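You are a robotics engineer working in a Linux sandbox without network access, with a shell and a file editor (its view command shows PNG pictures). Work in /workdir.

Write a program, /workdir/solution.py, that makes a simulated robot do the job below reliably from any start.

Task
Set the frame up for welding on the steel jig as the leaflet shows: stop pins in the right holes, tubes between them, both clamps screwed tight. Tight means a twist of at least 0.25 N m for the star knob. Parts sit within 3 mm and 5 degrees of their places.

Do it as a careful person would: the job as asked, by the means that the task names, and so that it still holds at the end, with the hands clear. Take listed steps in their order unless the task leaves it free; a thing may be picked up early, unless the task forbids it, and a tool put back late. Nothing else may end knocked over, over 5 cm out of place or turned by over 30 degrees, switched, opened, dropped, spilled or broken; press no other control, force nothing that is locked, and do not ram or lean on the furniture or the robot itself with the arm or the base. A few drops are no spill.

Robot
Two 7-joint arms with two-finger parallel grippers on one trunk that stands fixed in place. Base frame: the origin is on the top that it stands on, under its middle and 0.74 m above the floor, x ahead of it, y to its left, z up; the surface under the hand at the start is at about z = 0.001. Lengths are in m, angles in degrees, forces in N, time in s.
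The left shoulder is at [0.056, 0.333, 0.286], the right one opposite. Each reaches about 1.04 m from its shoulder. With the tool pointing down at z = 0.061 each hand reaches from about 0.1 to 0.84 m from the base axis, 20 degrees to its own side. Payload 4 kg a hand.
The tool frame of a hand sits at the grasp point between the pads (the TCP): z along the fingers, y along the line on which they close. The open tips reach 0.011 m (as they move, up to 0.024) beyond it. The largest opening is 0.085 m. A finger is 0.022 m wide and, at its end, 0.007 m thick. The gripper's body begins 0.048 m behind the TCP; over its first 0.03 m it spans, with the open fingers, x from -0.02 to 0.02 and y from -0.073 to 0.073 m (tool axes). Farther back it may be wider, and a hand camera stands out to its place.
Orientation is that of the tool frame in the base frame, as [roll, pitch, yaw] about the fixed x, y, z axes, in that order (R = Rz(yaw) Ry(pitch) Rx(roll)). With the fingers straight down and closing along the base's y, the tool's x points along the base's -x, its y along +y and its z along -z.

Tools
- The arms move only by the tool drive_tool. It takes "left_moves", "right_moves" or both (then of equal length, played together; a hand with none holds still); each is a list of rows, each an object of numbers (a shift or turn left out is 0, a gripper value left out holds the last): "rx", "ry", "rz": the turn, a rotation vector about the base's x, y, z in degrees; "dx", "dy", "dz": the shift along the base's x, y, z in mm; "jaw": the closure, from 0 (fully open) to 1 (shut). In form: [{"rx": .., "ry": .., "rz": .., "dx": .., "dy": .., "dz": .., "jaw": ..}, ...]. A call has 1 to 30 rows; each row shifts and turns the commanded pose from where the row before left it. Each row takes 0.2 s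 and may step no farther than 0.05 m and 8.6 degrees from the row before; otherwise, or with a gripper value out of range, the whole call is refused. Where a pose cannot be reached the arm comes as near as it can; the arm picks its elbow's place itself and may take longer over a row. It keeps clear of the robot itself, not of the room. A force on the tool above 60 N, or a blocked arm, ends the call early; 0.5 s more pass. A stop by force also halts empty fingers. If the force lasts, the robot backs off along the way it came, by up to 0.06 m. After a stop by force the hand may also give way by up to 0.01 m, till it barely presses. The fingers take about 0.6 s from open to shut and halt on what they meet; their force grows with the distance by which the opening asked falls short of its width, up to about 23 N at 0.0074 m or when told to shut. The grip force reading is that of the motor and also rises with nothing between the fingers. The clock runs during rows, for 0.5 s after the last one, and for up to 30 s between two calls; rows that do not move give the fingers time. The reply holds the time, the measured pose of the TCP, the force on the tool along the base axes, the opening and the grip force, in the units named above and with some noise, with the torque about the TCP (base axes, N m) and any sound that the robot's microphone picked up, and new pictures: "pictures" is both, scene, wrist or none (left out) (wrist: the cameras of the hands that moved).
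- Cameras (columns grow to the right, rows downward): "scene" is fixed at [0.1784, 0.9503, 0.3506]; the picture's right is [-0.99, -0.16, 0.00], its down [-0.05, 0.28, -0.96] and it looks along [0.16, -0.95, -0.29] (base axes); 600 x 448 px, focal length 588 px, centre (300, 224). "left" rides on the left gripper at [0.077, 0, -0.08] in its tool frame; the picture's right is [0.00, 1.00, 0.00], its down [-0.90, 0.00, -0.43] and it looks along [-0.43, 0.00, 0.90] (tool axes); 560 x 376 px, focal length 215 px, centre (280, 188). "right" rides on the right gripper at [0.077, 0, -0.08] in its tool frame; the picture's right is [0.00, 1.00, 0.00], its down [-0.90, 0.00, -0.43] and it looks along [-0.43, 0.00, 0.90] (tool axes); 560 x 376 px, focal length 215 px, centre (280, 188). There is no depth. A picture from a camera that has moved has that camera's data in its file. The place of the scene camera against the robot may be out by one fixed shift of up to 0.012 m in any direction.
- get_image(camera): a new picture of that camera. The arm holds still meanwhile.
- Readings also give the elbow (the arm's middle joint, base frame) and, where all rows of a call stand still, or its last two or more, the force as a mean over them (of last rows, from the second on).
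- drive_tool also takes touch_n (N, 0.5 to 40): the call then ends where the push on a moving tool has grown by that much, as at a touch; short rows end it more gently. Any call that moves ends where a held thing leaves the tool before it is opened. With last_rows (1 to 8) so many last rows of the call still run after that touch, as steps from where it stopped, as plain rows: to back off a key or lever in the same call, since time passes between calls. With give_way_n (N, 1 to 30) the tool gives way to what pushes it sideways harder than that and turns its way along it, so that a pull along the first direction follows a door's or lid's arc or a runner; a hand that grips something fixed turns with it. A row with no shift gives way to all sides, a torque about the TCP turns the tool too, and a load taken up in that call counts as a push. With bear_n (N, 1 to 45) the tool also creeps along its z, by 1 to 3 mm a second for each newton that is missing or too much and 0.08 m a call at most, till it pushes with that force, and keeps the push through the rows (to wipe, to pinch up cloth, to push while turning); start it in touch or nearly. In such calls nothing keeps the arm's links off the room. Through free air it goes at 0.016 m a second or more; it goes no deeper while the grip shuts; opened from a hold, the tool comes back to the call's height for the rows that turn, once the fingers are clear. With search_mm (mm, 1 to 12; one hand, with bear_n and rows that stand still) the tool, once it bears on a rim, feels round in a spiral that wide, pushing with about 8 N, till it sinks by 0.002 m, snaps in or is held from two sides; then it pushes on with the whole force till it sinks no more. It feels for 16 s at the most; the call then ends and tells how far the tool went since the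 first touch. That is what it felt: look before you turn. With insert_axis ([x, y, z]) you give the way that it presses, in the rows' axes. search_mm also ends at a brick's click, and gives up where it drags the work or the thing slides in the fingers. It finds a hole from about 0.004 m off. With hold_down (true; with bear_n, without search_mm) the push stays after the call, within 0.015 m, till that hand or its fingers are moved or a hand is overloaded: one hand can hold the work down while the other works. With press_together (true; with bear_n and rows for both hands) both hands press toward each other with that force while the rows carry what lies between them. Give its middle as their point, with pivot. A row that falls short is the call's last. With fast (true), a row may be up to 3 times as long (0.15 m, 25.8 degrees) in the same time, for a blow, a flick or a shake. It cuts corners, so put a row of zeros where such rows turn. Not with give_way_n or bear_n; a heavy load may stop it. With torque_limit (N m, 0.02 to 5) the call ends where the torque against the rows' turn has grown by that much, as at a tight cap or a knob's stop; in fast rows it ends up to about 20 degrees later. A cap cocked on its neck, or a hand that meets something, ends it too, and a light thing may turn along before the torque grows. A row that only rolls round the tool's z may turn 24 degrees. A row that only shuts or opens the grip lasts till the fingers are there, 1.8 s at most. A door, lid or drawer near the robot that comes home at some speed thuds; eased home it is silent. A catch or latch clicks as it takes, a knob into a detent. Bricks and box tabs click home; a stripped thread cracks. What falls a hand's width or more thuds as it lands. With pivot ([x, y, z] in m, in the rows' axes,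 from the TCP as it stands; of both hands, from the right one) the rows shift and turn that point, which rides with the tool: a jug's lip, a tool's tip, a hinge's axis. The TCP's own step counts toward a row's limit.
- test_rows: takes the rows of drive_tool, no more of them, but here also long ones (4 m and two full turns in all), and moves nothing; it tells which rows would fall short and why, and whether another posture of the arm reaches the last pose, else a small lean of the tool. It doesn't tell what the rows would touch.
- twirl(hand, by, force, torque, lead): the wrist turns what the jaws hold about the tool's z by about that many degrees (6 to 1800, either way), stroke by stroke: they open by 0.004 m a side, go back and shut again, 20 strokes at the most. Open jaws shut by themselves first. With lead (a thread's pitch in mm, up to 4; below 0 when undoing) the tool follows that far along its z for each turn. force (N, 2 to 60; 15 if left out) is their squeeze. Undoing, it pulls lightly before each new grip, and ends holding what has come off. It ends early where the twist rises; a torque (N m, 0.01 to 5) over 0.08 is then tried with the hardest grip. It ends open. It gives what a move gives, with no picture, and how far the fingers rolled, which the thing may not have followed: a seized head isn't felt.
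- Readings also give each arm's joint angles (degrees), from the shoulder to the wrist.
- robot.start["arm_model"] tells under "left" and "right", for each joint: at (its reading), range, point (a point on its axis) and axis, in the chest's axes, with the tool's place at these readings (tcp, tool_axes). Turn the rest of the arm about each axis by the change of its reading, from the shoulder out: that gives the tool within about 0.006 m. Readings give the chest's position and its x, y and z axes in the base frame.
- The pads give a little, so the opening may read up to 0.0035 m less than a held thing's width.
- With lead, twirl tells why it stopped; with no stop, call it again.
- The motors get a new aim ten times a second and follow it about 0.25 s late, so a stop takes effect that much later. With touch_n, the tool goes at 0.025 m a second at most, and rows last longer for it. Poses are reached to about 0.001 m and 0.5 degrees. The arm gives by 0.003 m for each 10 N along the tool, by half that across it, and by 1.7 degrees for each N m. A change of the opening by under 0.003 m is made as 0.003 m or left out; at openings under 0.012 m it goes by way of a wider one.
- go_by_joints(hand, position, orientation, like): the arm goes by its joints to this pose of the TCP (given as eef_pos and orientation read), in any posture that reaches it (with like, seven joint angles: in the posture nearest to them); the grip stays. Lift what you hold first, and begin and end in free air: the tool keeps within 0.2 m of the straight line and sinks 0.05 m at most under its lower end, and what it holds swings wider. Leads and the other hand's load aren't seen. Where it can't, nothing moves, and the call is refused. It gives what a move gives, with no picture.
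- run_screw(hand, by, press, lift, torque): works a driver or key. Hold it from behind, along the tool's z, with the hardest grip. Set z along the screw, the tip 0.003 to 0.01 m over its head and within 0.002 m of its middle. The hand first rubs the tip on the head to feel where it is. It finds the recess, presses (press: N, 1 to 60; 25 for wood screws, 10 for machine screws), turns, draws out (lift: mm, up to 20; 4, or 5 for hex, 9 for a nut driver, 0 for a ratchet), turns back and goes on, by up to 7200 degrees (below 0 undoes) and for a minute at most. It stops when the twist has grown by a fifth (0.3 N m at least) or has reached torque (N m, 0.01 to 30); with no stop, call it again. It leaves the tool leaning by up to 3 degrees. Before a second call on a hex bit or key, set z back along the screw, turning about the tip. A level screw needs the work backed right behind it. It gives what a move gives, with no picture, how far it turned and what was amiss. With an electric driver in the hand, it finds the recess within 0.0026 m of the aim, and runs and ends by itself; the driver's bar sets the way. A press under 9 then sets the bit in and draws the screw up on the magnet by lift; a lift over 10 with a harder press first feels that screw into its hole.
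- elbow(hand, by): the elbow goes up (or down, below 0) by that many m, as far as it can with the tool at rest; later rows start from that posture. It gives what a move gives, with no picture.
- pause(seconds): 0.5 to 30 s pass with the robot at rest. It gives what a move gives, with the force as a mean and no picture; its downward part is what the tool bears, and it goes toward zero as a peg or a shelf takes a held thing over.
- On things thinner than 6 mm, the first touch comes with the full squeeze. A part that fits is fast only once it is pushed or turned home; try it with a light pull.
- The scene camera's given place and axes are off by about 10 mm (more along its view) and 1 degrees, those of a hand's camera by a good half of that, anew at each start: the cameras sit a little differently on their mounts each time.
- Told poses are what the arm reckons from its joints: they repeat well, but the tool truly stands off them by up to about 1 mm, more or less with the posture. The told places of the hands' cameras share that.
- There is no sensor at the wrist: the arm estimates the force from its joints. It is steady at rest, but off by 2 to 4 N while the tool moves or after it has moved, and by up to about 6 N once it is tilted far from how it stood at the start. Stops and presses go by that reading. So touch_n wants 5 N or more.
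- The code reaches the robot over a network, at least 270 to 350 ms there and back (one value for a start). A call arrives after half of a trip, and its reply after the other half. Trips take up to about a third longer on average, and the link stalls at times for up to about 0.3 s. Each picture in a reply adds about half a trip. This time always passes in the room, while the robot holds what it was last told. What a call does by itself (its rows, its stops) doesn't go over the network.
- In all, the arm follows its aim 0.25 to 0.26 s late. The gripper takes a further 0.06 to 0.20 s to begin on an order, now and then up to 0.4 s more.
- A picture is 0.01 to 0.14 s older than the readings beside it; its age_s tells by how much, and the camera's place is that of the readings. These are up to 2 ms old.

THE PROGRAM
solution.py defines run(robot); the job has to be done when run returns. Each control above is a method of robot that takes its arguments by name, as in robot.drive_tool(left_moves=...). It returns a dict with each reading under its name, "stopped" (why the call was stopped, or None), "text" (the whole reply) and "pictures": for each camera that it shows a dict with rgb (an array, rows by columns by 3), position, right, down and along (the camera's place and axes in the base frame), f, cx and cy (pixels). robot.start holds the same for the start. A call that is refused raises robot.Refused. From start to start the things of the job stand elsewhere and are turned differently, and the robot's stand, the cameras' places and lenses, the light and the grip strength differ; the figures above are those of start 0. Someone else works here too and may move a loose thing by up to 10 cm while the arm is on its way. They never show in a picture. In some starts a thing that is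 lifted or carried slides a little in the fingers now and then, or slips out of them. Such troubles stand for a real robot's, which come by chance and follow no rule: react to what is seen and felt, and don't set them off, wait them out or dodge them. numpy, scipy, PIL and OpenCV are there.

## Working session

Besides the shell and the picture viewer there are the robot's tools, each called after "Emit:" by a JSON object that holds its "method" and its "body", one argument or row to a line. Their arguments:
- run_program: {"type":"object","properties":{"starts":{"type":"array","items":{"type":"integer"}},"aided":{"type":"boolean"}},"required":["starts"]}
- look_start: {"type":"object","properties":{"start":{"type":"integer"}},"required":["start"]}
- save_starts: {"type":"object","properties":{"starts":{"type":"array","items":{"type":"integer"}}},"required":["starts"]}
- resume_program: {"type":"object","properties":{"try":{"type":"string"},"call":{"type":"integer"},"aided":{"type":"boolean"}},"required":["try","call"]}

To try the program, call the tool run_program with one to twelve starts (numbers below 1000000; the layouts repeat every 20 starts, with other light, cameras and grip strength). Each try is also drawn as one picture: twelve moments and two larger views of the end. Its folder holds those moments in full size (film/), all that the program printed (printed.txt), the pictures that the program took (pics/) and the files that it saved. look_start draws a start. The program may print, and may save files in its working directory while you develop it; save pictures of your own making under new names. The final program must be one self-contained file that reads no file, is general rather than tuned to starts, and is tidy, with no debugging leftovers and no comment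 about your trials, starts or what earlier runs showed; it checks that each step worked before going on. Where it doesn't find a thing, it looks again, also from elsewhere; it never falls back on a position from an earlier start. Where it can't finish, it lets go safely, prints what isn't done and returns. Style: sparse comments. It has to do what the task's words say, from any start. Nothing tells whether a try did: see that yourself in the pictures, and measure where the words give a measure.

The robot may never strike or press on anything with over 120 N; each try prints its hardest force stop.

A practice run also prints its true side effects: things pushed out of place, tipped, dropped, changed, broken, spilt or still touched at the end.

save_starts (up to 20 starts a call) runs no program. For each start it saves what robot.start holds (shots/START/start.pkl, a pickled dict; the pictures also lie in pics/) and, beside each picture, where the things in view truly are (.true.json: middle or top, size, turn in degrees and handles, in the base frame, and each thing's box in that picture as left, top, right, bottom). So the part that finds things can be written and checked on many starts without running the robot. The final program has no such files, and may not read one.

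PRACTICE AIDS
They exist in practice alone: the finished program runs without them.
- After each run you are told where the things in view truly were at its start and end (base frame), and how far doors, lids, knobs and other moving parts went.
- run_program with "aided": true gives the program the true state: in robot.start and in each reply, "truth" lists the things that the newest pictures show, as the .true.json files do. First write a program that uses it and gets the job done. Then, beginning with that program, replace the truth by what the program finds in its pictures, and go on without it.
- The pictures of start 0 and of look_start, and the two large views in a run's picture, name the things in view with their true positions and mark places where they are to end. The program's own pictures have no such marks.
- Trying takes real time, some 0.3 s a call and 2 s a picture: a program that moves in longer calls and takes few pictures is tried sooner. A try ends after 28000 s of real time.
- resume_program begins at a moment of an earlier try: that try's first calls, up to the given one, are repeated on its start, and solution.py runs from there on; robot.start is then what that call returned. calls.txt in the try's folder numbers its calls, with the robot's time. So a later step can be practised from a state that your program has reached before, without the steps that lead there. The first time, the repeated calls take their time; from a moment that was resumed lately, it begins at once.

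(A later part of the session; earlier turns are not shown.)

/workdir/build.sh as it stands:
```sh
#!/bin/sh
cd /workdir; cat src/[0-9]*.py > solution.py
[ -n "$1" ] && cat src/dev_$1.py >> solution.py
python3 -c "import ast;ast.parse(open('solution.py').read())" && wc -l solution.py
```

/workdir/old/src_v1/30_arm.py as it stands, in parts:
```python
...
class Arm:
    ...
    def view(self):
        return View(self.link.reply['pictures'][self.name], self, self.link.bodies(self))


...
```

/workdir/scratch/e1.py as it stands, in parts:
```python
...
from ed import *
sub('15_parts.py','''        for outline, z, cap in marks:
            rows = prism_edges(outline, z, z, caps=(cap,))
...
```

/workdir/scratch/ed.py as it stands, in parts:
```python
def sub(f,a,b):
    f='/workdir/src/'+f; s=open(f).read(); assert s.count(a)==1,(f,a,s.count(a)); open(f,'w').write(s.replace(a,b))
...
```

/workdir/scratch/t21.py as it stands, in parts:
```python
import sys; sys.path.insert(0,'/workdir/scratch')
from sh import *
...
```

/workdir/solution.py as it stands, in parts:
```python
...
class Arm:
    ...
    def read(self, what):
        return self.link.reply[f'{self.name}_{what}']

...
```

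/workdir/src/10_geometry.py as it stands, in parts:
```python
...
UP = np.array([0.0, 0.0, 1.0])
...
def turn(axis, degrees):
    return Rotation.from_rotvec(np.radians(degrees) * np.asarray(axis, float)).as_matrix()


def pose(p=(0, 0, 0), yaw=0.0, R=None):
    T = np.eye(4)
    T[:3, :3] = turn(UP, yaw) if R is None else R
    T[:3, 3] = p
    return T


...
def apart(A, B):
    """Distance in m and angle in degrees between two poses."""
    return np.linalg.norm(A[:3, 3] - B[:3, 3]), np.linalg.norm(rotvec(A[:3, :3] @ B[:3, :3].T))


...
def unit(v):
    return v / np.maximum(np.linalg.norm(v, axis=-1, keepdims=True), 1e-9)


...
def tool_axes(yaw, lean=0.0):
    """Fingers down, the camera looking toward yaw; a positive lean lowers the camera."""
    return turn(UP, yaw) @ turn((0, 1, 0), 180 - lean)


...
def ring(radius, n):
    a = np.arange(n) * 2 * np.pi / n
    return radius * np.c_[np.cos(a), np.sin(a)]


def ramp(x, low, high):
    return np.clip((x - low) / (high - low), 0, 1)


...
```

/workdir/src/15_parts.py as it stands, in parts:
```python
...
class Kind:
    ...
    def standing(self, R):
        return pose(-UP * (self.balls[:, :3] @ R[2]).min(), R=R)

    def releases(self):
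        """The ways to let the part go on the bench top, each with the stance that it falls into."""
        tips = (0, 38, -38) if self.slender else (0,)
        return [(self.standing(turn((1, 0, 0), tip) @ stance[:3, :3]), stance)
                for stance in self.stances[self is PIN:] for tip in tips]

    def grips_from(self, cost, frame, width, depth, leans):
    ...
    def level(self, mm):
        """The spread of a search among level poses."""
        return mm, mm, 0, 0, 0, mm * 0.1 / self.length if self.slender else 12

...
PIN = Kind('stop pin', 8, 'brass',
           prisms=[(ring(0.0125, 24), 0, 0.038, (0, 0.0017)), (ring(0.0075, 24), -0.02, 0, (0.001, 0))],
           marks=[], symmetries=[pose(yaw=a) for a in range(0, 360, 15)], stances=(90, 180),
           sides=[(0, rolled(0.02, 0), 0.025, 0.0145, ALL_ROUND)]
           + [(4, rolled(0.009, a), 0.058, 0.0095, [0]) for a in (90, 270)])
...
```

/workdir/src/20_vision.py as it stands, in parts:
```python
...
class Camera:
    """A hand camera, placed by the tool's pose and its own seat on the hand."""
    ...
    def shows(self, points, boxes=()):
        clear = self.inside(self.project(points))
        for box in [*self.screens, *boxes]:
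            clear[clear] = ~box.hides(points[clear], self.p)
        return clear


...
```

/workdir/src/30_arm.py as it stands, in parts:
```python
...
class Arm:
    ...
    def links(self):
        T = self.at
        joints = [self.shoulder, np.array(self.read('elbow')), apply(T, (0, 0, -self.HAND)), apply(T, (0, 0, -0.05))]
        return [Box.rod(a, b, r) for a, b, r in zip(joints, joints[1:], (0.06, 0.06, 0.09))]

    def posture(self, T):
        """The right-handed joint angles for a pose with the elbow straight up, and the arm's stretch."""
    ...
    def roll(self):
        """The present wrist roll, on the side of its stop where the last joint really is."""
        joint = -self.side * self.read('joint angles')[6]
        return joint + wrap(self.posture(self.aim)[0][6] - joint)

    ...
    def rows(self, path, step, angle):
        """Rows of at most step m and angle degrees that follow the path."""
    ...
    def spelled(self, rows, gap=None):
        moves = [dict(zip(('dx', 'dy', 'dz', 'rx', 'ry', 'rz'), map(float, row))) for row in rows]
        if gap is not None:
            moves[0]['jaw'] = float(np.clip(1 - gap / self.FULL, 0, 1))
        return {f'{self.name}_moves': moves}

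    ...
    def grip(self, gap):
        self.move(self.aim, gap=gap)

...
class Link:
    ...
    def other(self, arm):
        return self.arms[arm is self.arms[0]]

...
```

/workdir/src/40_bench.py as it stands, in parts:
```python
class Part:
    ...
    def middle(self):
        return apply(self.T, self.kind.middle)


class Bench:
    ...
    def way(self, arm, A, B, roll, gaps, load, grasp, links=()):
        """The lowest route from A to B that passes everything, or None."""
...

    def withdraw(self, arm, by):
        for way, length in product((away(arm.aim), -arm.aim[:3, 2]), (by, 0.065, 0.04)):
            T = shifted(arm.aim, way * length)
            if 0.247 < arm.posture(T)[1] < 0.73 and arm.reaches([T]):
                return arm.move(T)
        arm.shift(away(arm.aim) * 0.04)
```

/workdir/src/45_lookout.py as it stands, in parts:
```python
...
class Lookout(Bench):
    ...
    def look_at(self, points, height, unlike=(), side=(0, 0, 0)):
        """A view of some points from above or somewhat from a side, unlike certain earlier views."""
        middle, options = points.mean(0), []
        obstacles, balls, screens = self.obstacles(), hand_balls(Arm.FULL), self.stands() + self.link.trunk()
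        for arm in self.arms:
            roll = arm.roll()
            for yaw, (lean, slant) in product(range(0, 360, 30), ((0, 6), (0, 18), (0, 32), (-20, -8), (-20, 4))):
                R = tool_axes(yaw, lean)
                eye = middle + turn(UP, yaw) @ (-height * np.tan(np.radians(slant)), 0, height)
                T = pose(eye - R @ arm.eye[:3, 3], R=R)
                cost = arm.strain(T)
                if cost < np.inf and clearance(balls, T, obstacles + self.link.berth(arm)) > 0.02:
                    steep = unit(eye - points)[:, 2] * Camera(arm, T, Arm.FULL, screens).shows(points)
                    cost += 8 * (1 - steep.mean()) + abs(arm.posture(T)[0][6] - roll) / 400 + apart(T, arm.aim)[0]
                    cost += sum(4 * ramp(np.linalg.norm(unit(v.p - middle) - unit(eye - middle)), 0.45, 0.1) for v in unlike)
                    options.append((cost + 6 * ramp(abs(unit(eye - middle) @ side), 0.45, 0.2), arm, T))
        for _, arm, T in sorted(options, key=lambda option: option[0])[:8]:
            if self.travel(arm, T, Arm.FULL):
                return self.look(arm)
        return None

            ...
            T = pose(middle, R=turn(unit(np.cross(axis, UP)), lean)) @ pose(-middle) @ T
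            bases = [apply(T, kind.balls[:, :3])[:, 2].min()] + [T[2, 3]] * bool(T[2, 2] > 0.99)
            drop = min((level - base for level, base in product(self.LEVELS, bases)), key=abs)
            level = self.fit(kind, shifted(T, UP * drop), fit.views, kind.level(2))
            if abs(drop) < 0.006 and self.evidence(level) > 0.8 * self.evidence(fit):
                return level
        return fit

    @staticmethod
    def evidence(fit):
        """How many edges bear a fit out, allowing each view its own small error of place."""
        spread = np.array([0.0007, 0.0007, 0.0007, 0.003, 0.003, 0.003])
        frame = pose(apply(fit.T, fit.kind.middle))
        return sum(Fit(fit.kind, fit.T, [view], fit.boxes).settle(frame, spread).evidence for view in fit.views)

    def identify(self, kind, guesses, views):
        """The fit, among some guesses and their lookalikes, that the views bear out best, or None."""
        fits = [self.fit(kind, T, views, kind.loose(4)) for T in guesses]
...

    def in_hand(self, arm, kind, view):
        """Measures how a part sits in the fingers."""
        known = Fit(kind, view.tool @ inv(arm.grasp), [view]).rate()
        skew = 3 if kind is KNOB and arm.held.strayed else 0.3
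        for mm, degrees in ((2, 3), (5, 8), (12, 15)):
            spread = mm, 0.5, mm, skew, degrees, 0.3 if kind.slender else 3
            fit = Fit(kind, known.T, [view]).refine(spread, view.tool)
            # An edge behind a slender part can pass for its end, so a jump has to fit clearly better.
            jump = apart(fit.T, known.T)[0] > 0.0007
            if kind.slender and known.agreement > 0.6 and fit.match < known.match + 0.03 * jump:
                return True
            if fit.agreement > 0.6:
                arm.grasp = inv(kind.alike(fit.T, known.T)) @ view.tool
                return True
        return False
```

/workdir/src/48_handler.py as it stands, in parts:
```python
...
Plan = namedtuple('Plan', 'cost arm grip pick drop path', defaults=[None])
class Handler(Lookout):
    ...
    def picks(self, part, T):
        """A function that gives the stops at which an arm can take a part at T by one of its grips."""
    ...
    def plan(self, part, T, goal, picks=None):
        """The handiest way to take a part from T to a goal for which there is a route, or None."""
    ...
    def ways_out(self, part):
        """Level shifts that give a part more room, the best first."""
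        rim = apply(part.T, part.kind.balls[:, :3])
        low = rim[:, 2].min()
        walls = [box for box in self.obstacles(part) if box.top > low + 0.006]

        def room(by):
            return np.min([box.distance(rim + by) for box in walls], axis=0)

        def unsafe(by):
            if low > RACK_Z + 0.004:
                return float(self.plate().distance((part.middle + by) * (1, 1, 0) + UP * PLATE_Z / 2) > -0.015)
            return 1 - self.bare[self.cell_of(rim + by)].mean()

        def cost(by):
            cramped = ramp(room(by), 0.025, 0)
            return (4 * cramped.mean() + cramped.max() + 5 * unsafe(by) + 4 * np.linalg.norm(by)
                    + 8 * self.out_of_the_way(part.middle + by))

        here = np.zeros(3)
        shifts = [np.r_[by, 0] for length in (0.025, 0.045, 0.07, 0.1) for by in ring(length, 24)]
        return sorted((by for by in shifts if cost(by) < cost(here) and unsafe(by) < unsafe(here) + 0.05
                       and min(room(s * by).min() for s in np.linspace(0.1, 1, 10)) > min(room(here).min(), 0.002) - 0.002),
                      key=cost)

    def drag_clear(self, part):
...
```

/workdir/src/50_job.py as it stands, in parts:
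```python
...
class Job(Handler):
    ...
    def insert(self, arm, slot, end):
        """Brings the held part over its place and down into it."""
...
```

```bash
cd /workdir && cat src/50_job.py src/90_run.py; cat src/dev_log.py
```

```text
class Slot:
    """A place on the jig; entry is the height from which a part goes straight down into it."""

    def __init__(self, kind, p, yaw, entry):
        self.kind, self.nominal, self.entry = kind, pose(p, yaw), entry
        self.part = self.found = None
        self.tries = 0
        self.tight = False

    def __str__(self):
        return '{} at x = {:.0f} mm, y = {:.0f} mm on the jig'.format(self.kind.name, *self.nominal[:2, 3] * 1000)

    @property
    def done(self):
        return self.part is not None and (self.tight or self.kind is not KNOB)

    def holds(self, found, slack=0.0024):
        """Whether a part found at this pose on the jig sits well."""
        if found is None or self.kind.tilt(found) > 3:
            return False
        if self.kind is KNOB:
            found = shifted(found, UP * np.clip(self.nominal[2, 3] - found[2, 3], 0, THREAD))
        off, askew = apart(self.kind.alike(found, self.nominal), self.nominal)
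        return off < slack and (askew < 3 or not self.kind.slender)


class Job(Handler):
    NUDGES = np.array([(0, 0), (0, 0), (0, 1), (0, -1), (1, 0), (-1, 0), (1.2, 1.2), (-1.2, -1.2)]) * 0.001

    def __init__(self, robot):
        super().__init__(robot)
        pins = [(x * u, y * v, 0) for y, x, (u, v) in product((-1, 1), (1, -1), ((0.05, 0.15), (0.1, 0.1)))]
        self.slots = ([Slot(PIN, p, 0, 0.02) for p in sorted(pins, key=lambda p: p[1])]
                      + [Slot(LONG, (0.0735 * s, 0, 0), 90 * s, 0.038) for s in (1, -1)]
                      + [Slot(SHORT, (0, 0.1235 * s, 0), 90 + 90 * s, 0.038) for s in (1, -1)]
                      + [Slot(CROSS, (0, 0, 0), 0, 0.025)]
                      + [Slot(BAR, (0, 0.05 * s, 0.025), 0, 0.027) for s in (1, -1)]
                      + [Slot(KNOB, (0, 0.05 * s, 0.04 + THREAD), 0, 0.004) for s in (1, -1)])

    def placed(self, kind):
        return [slot for slot in self.slots if slot.kind is kind and slot.part]

    def loose(self):
        return [part for part in self.parts if all(slot.part is not part for slot in self.slots)]

    def goal(self, slot):
        """Where on the jig to set a part down, given where its neighbours have come to lie."""
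        goal, longs = slot.nominal, [other.found[:2, 3] - other.nominal[:2, 3] for other in self.placed(LONG)]
        if slot.kind is LONG:
            return goal @ pose((0, -0.001, 0))
        if slot.kind is SHORT and len(longs) == 2:
            s = np.sign(goal[1, 3])
            far, near = s * longs[0][1] - longs[0][0], s * longs[1][1] + longs[1][0]
            return shifted(goal, np.clip(((near - far) / 2, s * (near + far + 0.002) / 4, 0), -0.0008, 0.0008))
        if slot.kind is CROSS and len(longs) == 2:
            return pose((*np.mean(longs, 0), 0), heading((0.13, longs[0][1] - longs[1][1])))
        return goal

    def approach(self, arm, slot, seat):
        """Lines the held part up just over whatever it has to pass closely; tells whether it got there."""
        steps = np.array([0.0095, 0.007, 0.005, 0.003])
        if slot.kind not in (LONG, SHORT):
            arm.home_in(seat, slot.entry + steps)
            return True
        inward = self.jig[:3, :3] @ slot.nominal[:3, 1]
        mitres = 0.025 * bool(self.placed(SHORT if slot.kind is LONG else LONG))
        arm.move(shifted(seat, inward * 0.003 + UP * (slot.entry + 0.008)))
        if arm.shift(-UP * (slot.entry + 0.008 - mitres - steps[0]), step=0.005, touch_n=7):
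            return False
        to_pins = 0.0014 + (inv(slot.nominal) @ self.goal(slot))[1, 3]
        arm.home_in(shifted(seat, -inward * to_pins * bool(mitres)), mitres + steps)
        if mitres and not arm.shift(-UP * 0.008, step=0.003, touch_n=6):
            arm.shift(inward * to_pins - UP * 0.012, step=0.003, touch_n=8)
        return True

    def work_in(self, arm, height):
        """Slides and turns the cross tube a little under a light push, so that its tabs find the notches."""
        middle = pose((arm.at @ inv(arm.grasp))[:3, 3])
        pressed = inv(middle) @ shifted(arm.aim, -UP * (height + 0.0005))
        wave = np.sin(np.linspace(0, 2 * np.pi, 13))
        steps = [pose(self.jig[:3, 1] * 0.0019 * s) for s in wave] + [pose(yaw=1.6 * s) for s in wave]
        arm.move([middle @ step @ pressed for step in steps])

    def insert(self, arm, slot, end):
        """Brings the held part over its place and down into it."""
        kind, goal, slide = slot.kind, self.goal(slot), np.zeros(3)
        turned = inv(self.jig @ goal) @ end
        seat = arm.jig @ goal @ turned @ arm.grasp
        over = UP * (slot.entry + 0.016)
        if not self.travel(arm, shifted(seat, over)):
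            self.shun(arm, seat)
            raise Trouble(f'no way to the place of the {slot}')
        for k, nudge in enumerate(self.NUDGES):
            view = self.look(arm)
            self.in_hand(arm, kind, view)
            axis = (view.tool @ inv(arm.grasp))[:3, 0]
            if k and kind.slender and abs(axis[2]) > 0.03:
                # One end was caught and the part has tipped in the fingers: go toward the low end.
                slide, nudge = slide - 0.0012 * np.sign(axis[2]) * axis * (1, 1, 0), (0, 0)
            seat = shifted(register(view, arm.jig) @ goal @ turned @ arm.grasp, slide + (*nudge, 0))
            room = clearance(hand_balls(arm.gap), seat, self.obstacles())
            if room < -0.0015 or not arm.reaches([shifted(seat, over), seat]):
                break
            if self.approach(arm, slot, seat):
                arm.shift(UP * (seat[2, 3] - 0.004 - arm.at[2, 3]), step=0.003, touch_n=6)
                if kind is CROSS and 0.0008 < arm.at[2, 3] - seat[2, 3] < 0.005:
                    self.work_in(arm, arm.at[2, 3] - seat[2, 3])
                if arm.at[2, 3] - seat[2, 3] < (0.0016 if kind in (CROSS, KNOB) else 0.004):
                    return
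            arm.move(shifted(seat, over), step=0.02)
        raise Trouble(f'the {slot} does not go in')

    def start_thread(self, arm):
        """Gives the knob its first turn, so that it stays on the stud when it is let go."""
        knob, obstacles = pose((arm.at @ inv(arm.grasp))[:3, 3]), self.obstacles()
        pressed = inv(knob) @ shifted(arm.aim, -UP * 0.001)
        path = list(takewhile(lambda T: arm.strain(T) < np.inf and clearance(hand_balls(arm.gap), T, obstacles) > 0.001,
                              [knob @ pose(yaw=-a) @ pressed for a in range(0, 65, 8)]))
        if path and arm.reaches(path):
            arm.move(path)

    def measure(self, part, goal, view):
        """Where on the jig a part lies that should be near a goal there, or None."""
        kind, jig = part.kind, register(view, view.arm.jig)
        fits = []
        for mm in (1.5, 6):
            fits.append(self.fit(kind, jig @ goal, [view], kind.level(mm), part))
            if fits[-1].good:
                return inv(jig) @ fits[-1].T
        faint = fits[0]
        return inv(jig) @ faint.T if faint.match > 0.65 and faint.tint > 0.45 and faint.shown > 0.5 else None

    def book(self, slot, part, found):
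        slot.part, slot.found, part.T = part, found, self.jig @ found

    def unclamped(self):
        """The tubes and bars in place that no knob holds yet."""
        knobs = [slot.nominal[1, 3] for slot in self.placed(KNOB)]
        return (self.placed(LONG) * (not knobs) + self.placed(SHORT) + self.placed(CROSS)
                + [slot for slot in self.placed(BAR) if slot.nominal[1, 3] not in knobs])

    def hemmed_in(self, slot):
        """Whether later parts hide so much of a tube that only a gross shift of it can be told."""
        return slot.kind in (LONG, SHORT, CROSS) and self.placed(BAR) or slot.kind is LONG and self.placed(CROSS)

    def inspect(self, slots, view=None):
        """Measures parts at their places; one that two views show out of place counts as loose again."""
        views, astray = [], {}
        for _ in range(2):
            if view is None and slots:
                points = np.vstack([apply(slot.part.T, slot.kind.balls[::4, :3]) for slot in slots])
                view = self.look_at(points, 0.14 + 0.35 * np.ptp(points, axis=0).max(), views)
            if view is None:
                break
            astray = {}
            for slot in slots:
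                found = self.measure(slot.part, slot.found, view)
                if slot.holds(found):
                    self.book(slot, slot.part, found)
                elif not (self.hemmed_in(slot) and slot.holds(found, 0.005)):
                    astray[slot] = found
            slots, views, view = list(astray), [view], None
        for slot, found in astray.items():
            part, slot.part = slot.part, None
            if found is None:
                self.find_again(part)
            else:
                part.T = self.jig @ found
        if any(slot.kind is LONG for slot in astray):
            for slot in self.placed(CROSS) + self.placed(BAR):
                slot.part = None

    def twirl(self, arm, by, force, torque):
        """How far the fingers rolled and why they stopped."""
        reply = self.link.call('twirl', hand=arm.name, by=by, force=force, torque=torque, lead=LEAD * 1000)
        arm.aim = arm.at
        return reply['fingers rolled'], reply['stopped'] or ''

    def screw_down(self, arm, way):
        """Runs a knob down its thread; tells whether it then stands a twist well over the one asked for."""
        left = 360 * way / LEAD + 400
        while left > 30:
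            rolled, stopped = self.twirl(arm, min(left, 1080), 15, 0.4)
            left = 0 if stopped or rolled < 30 else left - rolled
        for torque in (0.5, 0.4, 0.34):
            rolled, stopped = self.twirl(arm, 45, 60, torque)
            if 'rose to the torque' in stopped and rolled < 15:
                return True
        return False

    def tighten(self, slot):
        """Screws a knob tight and looks that it is down on its bar."""
        part, grip = slot.part, min(KNOB.grips, key=lambda grip: grip.cost + grip.T[2, 2])
        down = shifted(slot.nominal, -UP * THREAD)
        way = slot.found[2, 3] - down[2, 3]
        stops = [(stop, arm) for arm in self.arms for stop in
                 self.stops(arm, KNOB, self.jig @ shifted(down, UP * way), grip, (0.017, 0.012), self.obstacles(part))]
        for stop, arm in sorted(stops, key=lambda each: each[0].cost + apart(each[0].T, each[1].aim)[1] / 90):
            if self.travel(arm, shifted(stop.T, UP * 0.06), stop.gap):
                break
        else:
            raise Trouble(f'no way to the {slot}')
        arm.home_in(arm.jig @ inv(self.jig) @ stop.T, (0.025, 0.012, 0.005))
        arm.shift(UP * (stop.T[2, 3] - arm.at[2, 3]), step=0.004, touch_n=9)
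        firm = self.screw_down(arm, way)
        self.withdraw(arm, 0.08)
        view = self.look(arm)
        found = self.measure(part, down, view)
        if found is not None and apart(found, down)[0] < 0.0025:
            self.book(slot, part, found)
            slot.tight = firm
        else:
            self.inspect([slot], view)

    def place(self, slot, part):
        """Takes a part straight to its place; tells whether there is a way to."""
        plan = self.take(part, lambda: self.plan(part, part.T, self.jig @ self.goal(slot)))
        if plan:
            self.insert(plan.arm, slot, plan.drop.T @ inv(plan.grip.T))
            if slot.kind is KNOB:
                self.start_thread(plan.arm)
            self.release(plan.arm)
            self.shunned = []
            self.book(slot, part, part.kind.alike(self.goal(slot), inv(self.jig) @ part.T))
            self.inspect([slot] + [other for other in self.unclamped() if other is not slot], self.look(plan.arm))
        return plan is not None

    def fill(self, slot):
        """Does the next thing that is needed to get a part into a place."""
        goal = self.jig @ self.goal(slot)
        parts = sorted((part for part in self.loose() if part.kind is slot.kind),
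                       key=lambda part: np.linalg.norm(part.middle - goal[:3, 3]) - part.strayed)
        for part in parts:
            if slot.holds(inv(self.jig) @ part.T):
                return self.book(slot, part, inv(self.jig) @ part.T)
        for part in sorted(self.loose(), key=lambda part: -part.middle[2]):
            over_jig = self.plate().distance(apply(part.T, part.kind.balls[:, :3]) * (1, 1, 0)).min() < 0.001
            if part not in parts and over_jig and self.lay_aside(part):
                return
        if not parts:
            if not self.seek(slot.kind, self.last_seen.get(slot.kind, goal[:3, 3])):
                raise Stuck(f'no {slot.kind.name} can be found')
            return
        for part in parts:
            if self.place(slot, part) or self.lay_aside(part, goal):
                return
        if any(map(self.drag_clear, parts)):
            return
        for other in self.loose():
            near = clearance(slot.kind.balls, parts[0].T, other.kind.boxes(other.T)) < 0.03
            if other not in parts and near and self.lay_aside(other):
                return
        self.shunned = []
        self.find_again(parts[0])

    def work(self):
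        first = self.find_the_jig()
        self.find_the_leaflet(self.calibrate(first) + self.calibrate(self.link.other(first)))
        self.survey()
        self.assemble()

    def assemble(self):
        mishap = False
        while slot := next((slot for slot in self.slots if not slot.done), None):
            slot.tries += 1
            if slot.tries > 25:
                raise Stuck(f'too many tries at the {slot}')
            try:
                if mishap:
                    self.free_hands()
                    self.inspect(self.unclamped())
                elif slot.part:
                    self.tighten(slot)
                else:
                    self.fill(slot)
                slot.tries, mishap = slot.tries - mishap, False
            except (Trouble, self.link.robot.Refused):
                mishap = True

    def stand_clear(self):
        """Lets go of anything still held and takes both hands away from the work."""
        for arm in sorted(self.arms, key=lambda arm: arm.held is None):
            try:
                if arm.held and not arm.lost_hold:
                    arm.shift(-UP * arm.at[2, 3], step=0.005, touch_n=6)
                if arm.held:
                    self.release(arm)
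                self.park(arm)
            except (Trouble, self.link.robot.Refused) as trouble:
                print(f'The {arm.name} hand is not clear:', trouble)


def run(robot):
    job = Job(robot)
    try:
        job.work()
    except (Stuck, Trouble, robot.Refused) as reason:
        print('Stopped:', reason)
    finally:
        job.stand_clear()
    for slot in job.slots:
        if not slot.done:
            print('Not done:', slot)


import pickle, time, traceback
np.set_printoptions(precision=4, suppress=True, linewidth=200)
_log = open('log.txt', 'w'); _S = {}
def L(*a):
    print(f"[{_S['rec'].n} {_S['rec'].clock:.0f}s]", *a, file=_log, flush=True)
def P(T):
    if T is None: return 'None'
    return '(%.1f %.1f %.1f y%.1f t%.1f)' % (*(T[:3, 3] * 1000), heading(T[:, 0]), np.degrees(np.arccos(np.clip(T[2, 2], -1, 1))))
class Rec:
    def __init__(s, robot):
        s._r = robot; s.start = robot.start; s.Refused = robot.Refused; s.n = 0; s.clock = 0; _S['rec'] = s; s.truth = None
    def __getattr__(s, name):
        def call(**kw):
            s.n += 1
            try: r = getattr(s._r, name)(**kw)
            except s.Refused as e:
                L('  # REFUSED', name, str(e)[:300]); raise
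            s.clock = r.get('clock', s.clock); s.truth = r.get('truth') or s.truth
            extra = [l for l in r['text'].split('\n') if l and not l.startswith(('left_', 'right_', 'chest', 'clock', 'right joints', 'left joints', 'taken', 'stops so')) and 'as much as was asked' not in l]
            if name == 'test_rows' and 'short' in r['text'] or name not in ('test_rows', 'go_by_joints') and extra: L('  #', name, str(extra)[:300])
            if name == 'go_by_joints': L('  # joints', kw['hand'], np.round(kw['like']), r[kw['hand'] + '_joint angles'], r['stopped'])
            return r
        return call
def _wrap(cls, name, after, before=None):
    f = getattr(cls, name)
    def g(self, *a, **k):
        if before: before(self, *a, **k)
        try: r = f(self, *a, **k)
        except (Trouble, Stuck) as t:
            if not getattr(t, 'said', 0): L('TROUBLE in', name, ':', t); t.said = 1; _S.setdefault('troubles', []).append(f"{_S['rec'].n}:{str(t)[:60]}")
            raise
        after(self, r, *a, **k); return r
    setattr(cls, name, g)
def _who(*skip):
    return [f.name for f in traceback.extract_stack() if f.name not in ('g', '_who', '<listcomp>', '<lambda>', '<genexpr>') + skip][-1]
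def _dump(job, view, arm):
    who = _who('_dump', 'look', 'look_at')
    n = _S['rec'].n; _S['view'] = n
    pickle.dump(dict(png=cv2.imencode('.png', view.raw.astype(np.uint8))[1], f=arm.focal, centre=arm.centre, tool=view.tool, gap=arm.gap, eye=arm.eye, arm=arm.name, jig=arm.jig, white=arm.white, wjig=job.jig,
                     bodies=[(b.T, b.half, b.radius) for b in job.screens(arm)], truth=_S['rec'].truth, held=arm.held and arm.held.kind.name, grasp=arm.grasp, leaflet=job.leaflet, bare=np.packbits(job.bare),
                     slots=[s.part and job.parts.index(s.part) if s.part in job.parts else None for s in job.slots],
                     foot=arm.foot, shoulder=arm.shoulder, tight=[s.tight for s in job.slots], rack=job.rack and (job.rack.T, job.rack.half), parts=[(p.kind.name, p.T, p is arm.held) for p in job.parts]), open(f'v{n:04d}_{who}.pkl', 'wb'))
    if who not in ('insert', 'place', 'close_on'): L('  view', who, arm.name, view.p.round(3), np.round(arm.read('joint angles')).astype(int))
def _terr(kind, T):
    tr = [t for t in _S['rec'].truth or [] if t['name'] == kind.name]
    if not tr: return ''
    m = apply(T, kind.middle); t = min(tr, key=lambda t: np.linalg.norm(m - t['centre']))
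    return f"err{((m - t['centre']) * 1000).round(1)} yaw{t['yaw']} tilt{t.get('tilt')}" if np.linalg.norm(m - t['centre']) < 0.1 else 'no truth'
def _fit(f, r, *a, **k):
    who = _who('_fit', 'fit')
    if who not in ('scan', 'sightings') and (who != 'identify' or f.agreement > 0.55) and not (who == 'measure' and f.good and f.agreement > 0.8):
        L('   fit', who, f.kind.name, P(f.T), 'sh%.2f m%.2f ag%.2f ti%.2f' % (f.shown, f.match, f.agreement, f.tint), _terr(f.kind, f.T))
_wrap(Lookout, 'look', _dump); _wrap(Fit, 'refine', _fit)
_wrap(Lookout, 'calibrate', lambda j, r, arm: L('calibrated', arm.name, len(r), P(arm.jig), arm.eye[:3, 3], arm.white))
_wrap(Lookout, 'find_the_leaflet', lambda j, r, v: L('leaflet', np.round(j.leaflet, 3)))
_wrap(Lookout, 'survey', lambda j, r: [L('  part', p.kind.name, P(p.T), _terr(p.kind, p.T)) for p in j.parts if not p.strayed and p.kind is not PIN] and L('missing', [(k.name, j.missing(k)) for k in KINDS if j.missing(k)]))
_wrap(Bench, 'travel', lambda j, r, arm, T, gap=None: r or L('  no travel', arm.name, P(T), arm.read('joint angles')))
def _plan(r): return r and (r.arm.name, 'pick', P(r.pick.T), 'drop', P(r.drop.T), 'gap', round(r.pick.gap, 4), 'cost', round(r.cost, 1), 'G', r.grip.T[:3, 3].round(3))
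_wrap(Handler, 'plan', lambda j, r, part, *a, **k: _who() != 'detour' and L('plan', part.kind.name, P(part.T), _plan(r)))
_wrap(Handler, 'detour', lambda j, r, part, *a, **k: L('DETOUR', part.kind.name, P(part.T), _plan(r)))
_wrap(Handler, 'pick', lambda j, r, part, plan: L('pick', r, 'gap', plan.arm.gap, plan.arm.read('wrist_force')))
_wrap(Lookout, 'in_hand', lambda j, r, arm, kind, v: L('  in hand', r, P(inv(arm.grasp)), 'jig', P(inv(arm.jig) @ register(v, arm.jig))))
_wrap(Lookout, 'seek', lambda j, r, kind, near, *a: L('SEEK', kind.name, near.round(3), r and (P(r.T), _terr(kind, r.T))))
_wrap(Lookout, 'sightings', lambda j, r, kind, *a: L('  sightings', len(r), [(P(f.T), round(f.agreement, 2)) for f in r[:2]]))
def _home(a, r, T, h): _S['seat'] = T; L('  homed', ((a.at[:3, 3] - T[:3, 3]) * 1000).round(1), rotvec(a.at[:3, :3] @ T[:3, :3].T).round(2), np.round(a.read('joint angles')).astype(int))
_wrap(Arm, 'home_in', _home)
def _shift(a, r, by, **o):
    if 'touch_n' in o and a.held and 'seat' in _S: L('  down', r, ((a.at[:3, 3] - _S['seat'][:3, 3]) * 1000).round(1), a.read('wrist_force'))
_wrap(Arm, 'shift', _shift)
def _state(j):
    pass
_wrap(Job, 'inspect', lambda j, r, slots, *a: L('INSPECT', [(s.kind.name[:5], P(inv(s.nominal) @ s.found) if s.part else 'OUT') for s in slots]))
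_wrap(Job, 'tighten', lambda j, r, slot: L('TIGHT', slot, slot.tight, P(slot.found)))
_wrap(Job, 'fill', lambda *a, **k: None, lambda j, slot: L('==', slot, 'try', slot.tries, 'cpu', round(time.process_time())))
_wrap(Handler, 'shun', lambda j, r, arm, T: L('  SHUN', _who(), arm.name, P(T)))
_wrap(Handler, 'ways_out', lambda j, r, part: L('  ways out', part.kind.name, len(r), r[:2]))
_wrap(Handler, 'drag_clear', lambda j, r, part: L('DRAG', part.kind.name, r))
_wrap(Job, 'twirl', lambda j, r, arm, *a: L('  twirled', a, ((inv(arm.jig) @ arm.at)[:3, 3] * 1000).round(1), arm.gap))
_wrap(Job, 'work_in', lambda j, r, arm, h: L('  WORKED IN', round(h * 1000, 1), ((arm.at[:3, 3] - _S['seat'][:3, 3]) * 1000).round(1), arm.read('wrist_force')))
for _n in ('insert', 'place', 'free_hands', 'set_down', 'take', 'work', 'stand_clear'): _wrap(Job, _n, lambda *a, **k: None)
_run = run
def run(robot):
    rec = Rec(robot); t = time.process_time()
    try: _run(rec)
    except Exception: L(traceback.format_exc()); raise
    finally: L('end, cpu', round(time.process_time() - t)); print('clock', rec.clock, 'calls', rec.n, _S.get('troubles'))
```

```bash
cd /workdir && cp -r src old/src_v6 && grep -nE '^.{121,}$' src/[0-9]*.py | cut -c1-200; ./build.sh; python3 -m pyflakes solution.py 2>&1 | head; python3 - <<'E'
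import ast,re
src=open('/workdir/solution.py').read()
t=ast.parse(src)
names=set()
for n in ast.walk(t):
    if isinstance(n,(ast.FunctionDef,ast.ClassDef)): names.add(n.name)
    if isinstance(n,ast.Name) and isinstance(n.ctx,ast.Store): names.add(n.id)
    if isinstance(n,ast.Attribute) and isinstance(n.ctx,ast.Store): names.add(n.attr)
    if isinstance(n,ast.arg): names.add(n.arg)
for k in sorted(names):
    if len(re.findall(r'\b'+k+r'\b',src))<2: print('once',k)
# attributes stored but never loaded
st={n.attr for n in ast.walk(t) if isinstance(n,ast.Attribute) and isinstance(n.ctx,ast.Store)}
ld={n.attr for n in ast.walk(t) if isinstance(n,ast.Attribute) and isinstance(n.ctx,ast.Load)}
print(st-ld)
# unused locals / args
for f in ast.walk(t):
    if isinstance(f,ast.FunctionDef):
        s={n.id for n in ast.walk(f) if isinstance(n,ast.Name) and isinstance(n.ctx,ast.Store)}|{a.arg for a in f.args.args}
        l={n.id for n in ast.walk(f) if isinstance(n,ast.Name) and isinstance(n.ctx,ast.Load)}
        if s-l-{'_'}: print(f.name,s-l-{'_'})
E
```

```text
src/25_fit.py:139:    grid = np.dstack([*np.meshgrid(steps + middle[0], steps + middle[1]), np.full((len(steps),) * 2, floor + rim[:, 2].mean())])
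src/30_arm.py:107:                across.append(pose(self.foot + turn(UP, angle) @ (radius, 0, z), R=tool_axes(yaw_a + turned * spin) @ tilt))
src/30_arm.py:133:            return 'short' not in self.link.robot.test_rows(**self.spelled(self.rows([path[i] for i in keep], 9, 180)))['text']
src/40_bench.py:86:            path = self.way(arm, arm.aim, T, arm.roll(), (arm.gap, arm.gap if gap is None else gap), arm.held, arm.grasp, other.links())
src/45_lookout.py:39:                    cost += sum(4 * ramp(np.linalg.norm(unit(v.p - middle) - unit(eye - middle)), 0.45, 0.1) for v in unlike)
src/45_lookout.py:273:            fit = self.fit(kind, part.T, [view], kind.level(mm) if level else (mm, mm, 1, 2, 1, kind.level(mm)[5]), part)
src/48_handler.py:72:                pairs = [Plan(grip.cost + pick.cost + drop.cost + abs(drop.roll - pick.roll) / 150, arm, grip, pick, drop)
src/48_handler.py:81:            if any(arm is plan.arm and max(apart(a, plan.pick.T)[1], apart(b, plan.drop.T)[1]) < 20 for arm, a, b in failed):
src/48_handler.py:222:                       and min(room(s * by).min() for s in np.linspace(0.1, 1, 10)) > min(room(here).min(), 0.002) - 0.002),
1861 solution.py
python3.13: No module named pyflakes
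once __str__
once run
set()
rest {'self'}
withdraw {'self'}
in_hand {'self'}
```

```bash
cd /workdir && cat scratch/ed.py && cat > scratch/e30.py <<'E'
import sys; sys.path.insert(0,'/workdir/scratch')
from ed import *
sub('25_fit.py',"""    grid = np.dstack([*np.meshgrid(steps + middle[0], steps + middle[1]), np.full((len(steps),) * 2, floor + rim[:, 2].mean())])
""","""    grid = np.dstack(np.meshgrid(steps + middle[0], steps + middle[1], floor + rim[:, 2].mean()))
""")
sub('30_arm.py',"""                across.append(pose(self.foot + turn(UP, angle) @ (radius, 0, z), R=tool_axes(yaw_a + turned * spin) @ tilt))
""","""                p = self.foot + turn(UP, angle) @ (radius, 0, z)
                across.append(pose(p, R=tool_axes(yaw_a + turned * spin) @ tilt))
""")
sub('30_arm.py',"""        try:
            return 'short' not in self.link.robot.test_rows(**self.spelled(self.rows([path[i] for i in keep], 9, 180)))['text']
""","""        rows = self.rows([path[i] for i in keep], 9, 180)
        try:
            return 'short' not in self.link.robot.test_rows(**self.spelled(rows))['text']
""")
sub('40_bench.py',"""            path = self.way(arm, arm.aim, T, arm.roll(), (arm.gap, arm.gap if gap is None else gap), arm.held, arm.grasp, other.links())
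""","""            gaps = arm.gap, arm.gap if gap is None else gap
            path = self.way(arm, arm.aim, T, arm.roll(), gaps, arm.held, arm.grasp, other.links())
""")
sub('45_lookout.py',"""                    steep = unit(eye - points)[:, 2] * Camera(arm, T, Arm.FULL, screens).shows(points)
                    cost += 8 * (1 - steep.mean()) + abs(arm.posture(T)[0][6] - roll) / 400 + apart(T, arm.aim)[0]
                    cost += sum(4 * ramp(np.linalg.norm(unit(v.p - middle) - unit(eye - middle)), 0.45, 0.1) for v in unlike)
                    options.append((cost + 6 * ramp(abs(unit(eye - middle) @ side), 0.45, 0.2), arm, T))
""","""                    sight = unit(eye - middle)
                    steep = unit(eye - points)[:, 2] * Camera(arm, T, Arm.FULL, screens).shows(points)
                    cost += 8 * (1 - steep.mean()) + abs(arm.posture(T)[0][6] - roll) / 400 + apart(T, arm.aim)[0]
                    cost += sum(4 * ramp(np.linalg.norm(unit(view.p - middle) - sight), 0.45, 0.1) for view in unlike)
                    options.append((cost + 6 * ramp(abs(sight @ side), 0.45, 0.2), arm, T))
""")
sub('45_lookout.py',"""            fit = self.fit(kind, part.T, [view], kind.level(mm) if level else (mm, mm, 1, 2, 1, kind.level(mm)[5]), part)
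""","""            spread = kind.level(mm) if level else (mm, mm, 1, 2, 1, kind.level(mm)[5])
            fit = self.fit(kind, part.T, [view], spread, part)
""")
sub('48_handler.py',"""                pairs = [Plan(grip.cost + pick.cost + drop.cost + abs(drop.roll - pick.roll) / 150, arm, grip, pick, drop)
                         for pick, drop in product(picks(arm, k), drops)]
""","""                pairs = [Plan(grip.cost + a.cost + b.cost + abs(b.roll - a.roll) / 150, arm, grip, a, b)
                         for a, b in product(picks(arm, k), drops)]
""")
sub('48_handler.py',"""            if any(arm is plan.arm and max(apart(a, plan.pick.T)[1], apart(b, plan.drop.T)[1]) < 20 for arm, a, b in failed):
""","""            if any(arm is plan.arm and max(apart(a, plan.pick.T)[1], apart(b, plan.drop.T)[1]) < 20
                   for arm, a, b in failed):
""")
sub('48_handler.py',"""        here = np.zeros(3)
        shifts = [np.r_[by, 0] for length in (0.025, 0.045, 0.07, 0.1) for by in ring(length, 24)]
        return sorted((by for by in shifts if cost(by) < cost(here) and unsafe(by) < unsafe(here) + 0.05
                       and min(room(s * by).min() for s in np.linspace(0.1, 1, 10)) > min(room(here).min(), 0.002) - 0.002),
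                      key=cost)
""","""        here = np.zeros(3)
        tightest = min(room(here).min(), 0.002) - 0.002
        shifts = [np.r_[by, 0] for length in (0.025, 0.045, 0.07, 0.1) for by in ring(length, 24)]
        return sorted((by for by in shifts if cost(by) < cost(here) and unsafe(by) < unsafe(here) + 0.05
                       and min(room(s * by).min() for s in np.linspace(0.1, 1, 10)) > tightest), key=cost)
""")
sub('15_parts.py',"""        tips = (0, 38, -38) if self.slender else (0,)
        return [(self.standing(turn((1, 0, 0), tip) @ stance[:3, :3]), stance)
                for stance in self.stances[self is PIN:] for tip in tips]
""","""        tips = (0, 38, -38) if self.slender else (0,)
        stances = self.stances[1:] if self is PIN else self.stances
        return [(self.standing(turn((1, 0, 0), tip) @ stance[:3, :3]), stance) for stance in stances for tip in tips]
""")
sub('45_lookout.py',"""    def in_hand(self, arm, kind, view):""","""    @staticmethod
    def in_hand(arm, kind, view):""")
sub('40_bench.py',"""    def withdraw(self, arm, by):""","""    @staticmethod
    def withdraw(arm, by):""")
E
python3 scratch/e30.py; python3 - <<'E'
import numpy as np
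s=np.arange(5)*1.0
a=np.dstack(np.meshgrid(s+1,s+2,7.0)); b=np.dstack([*np.meshgrid(s+1,s+2),np.full((5,5),7.0)])
print(a.shape,np.allclose(a,b))
E
grep -nE '^.{121,}$' src/[0-9]*.py | cut -c1-200
```

```text
def sub(f,a,b):
    f='/workdir/src/'+f; s=open(f).read(); assert s.count(a)==1,(f,a,s.count(a)); open(f,'w').write(s.replace(a,b))
def swap(f,a,b,new):
    """replace from marker a up to (not including) marker b; b None = end of file"""
    f='/workdir/src/'+f; s=open(f).read(); assert s.count(a)==1,(f,a,s.count(a)); i=s.index(a); j=len(s) if b is None else s.index(b,i+1); open(f,'w').write(s[:i]+new+s[j:])
(5, 5, 3) True
```

```bash
cd /workdir && python3 - <<'E'
import sys; sys.path.insert(0,'/workdir/scratch')
from ed import *
sub('45_lookout.py',"""    @staticmethod
    def in_hand(arm, kind, view):""","""    def in_hand(self, arm, kind, view):""")
sub('40_bench.py',"""    @staticmethod
    def withdraw(arm, by):""","""    def withdraw(self, arm, by):""")
E
./build.sh log; python3 -c "import solution"
```

```text
1955 solution.py
```

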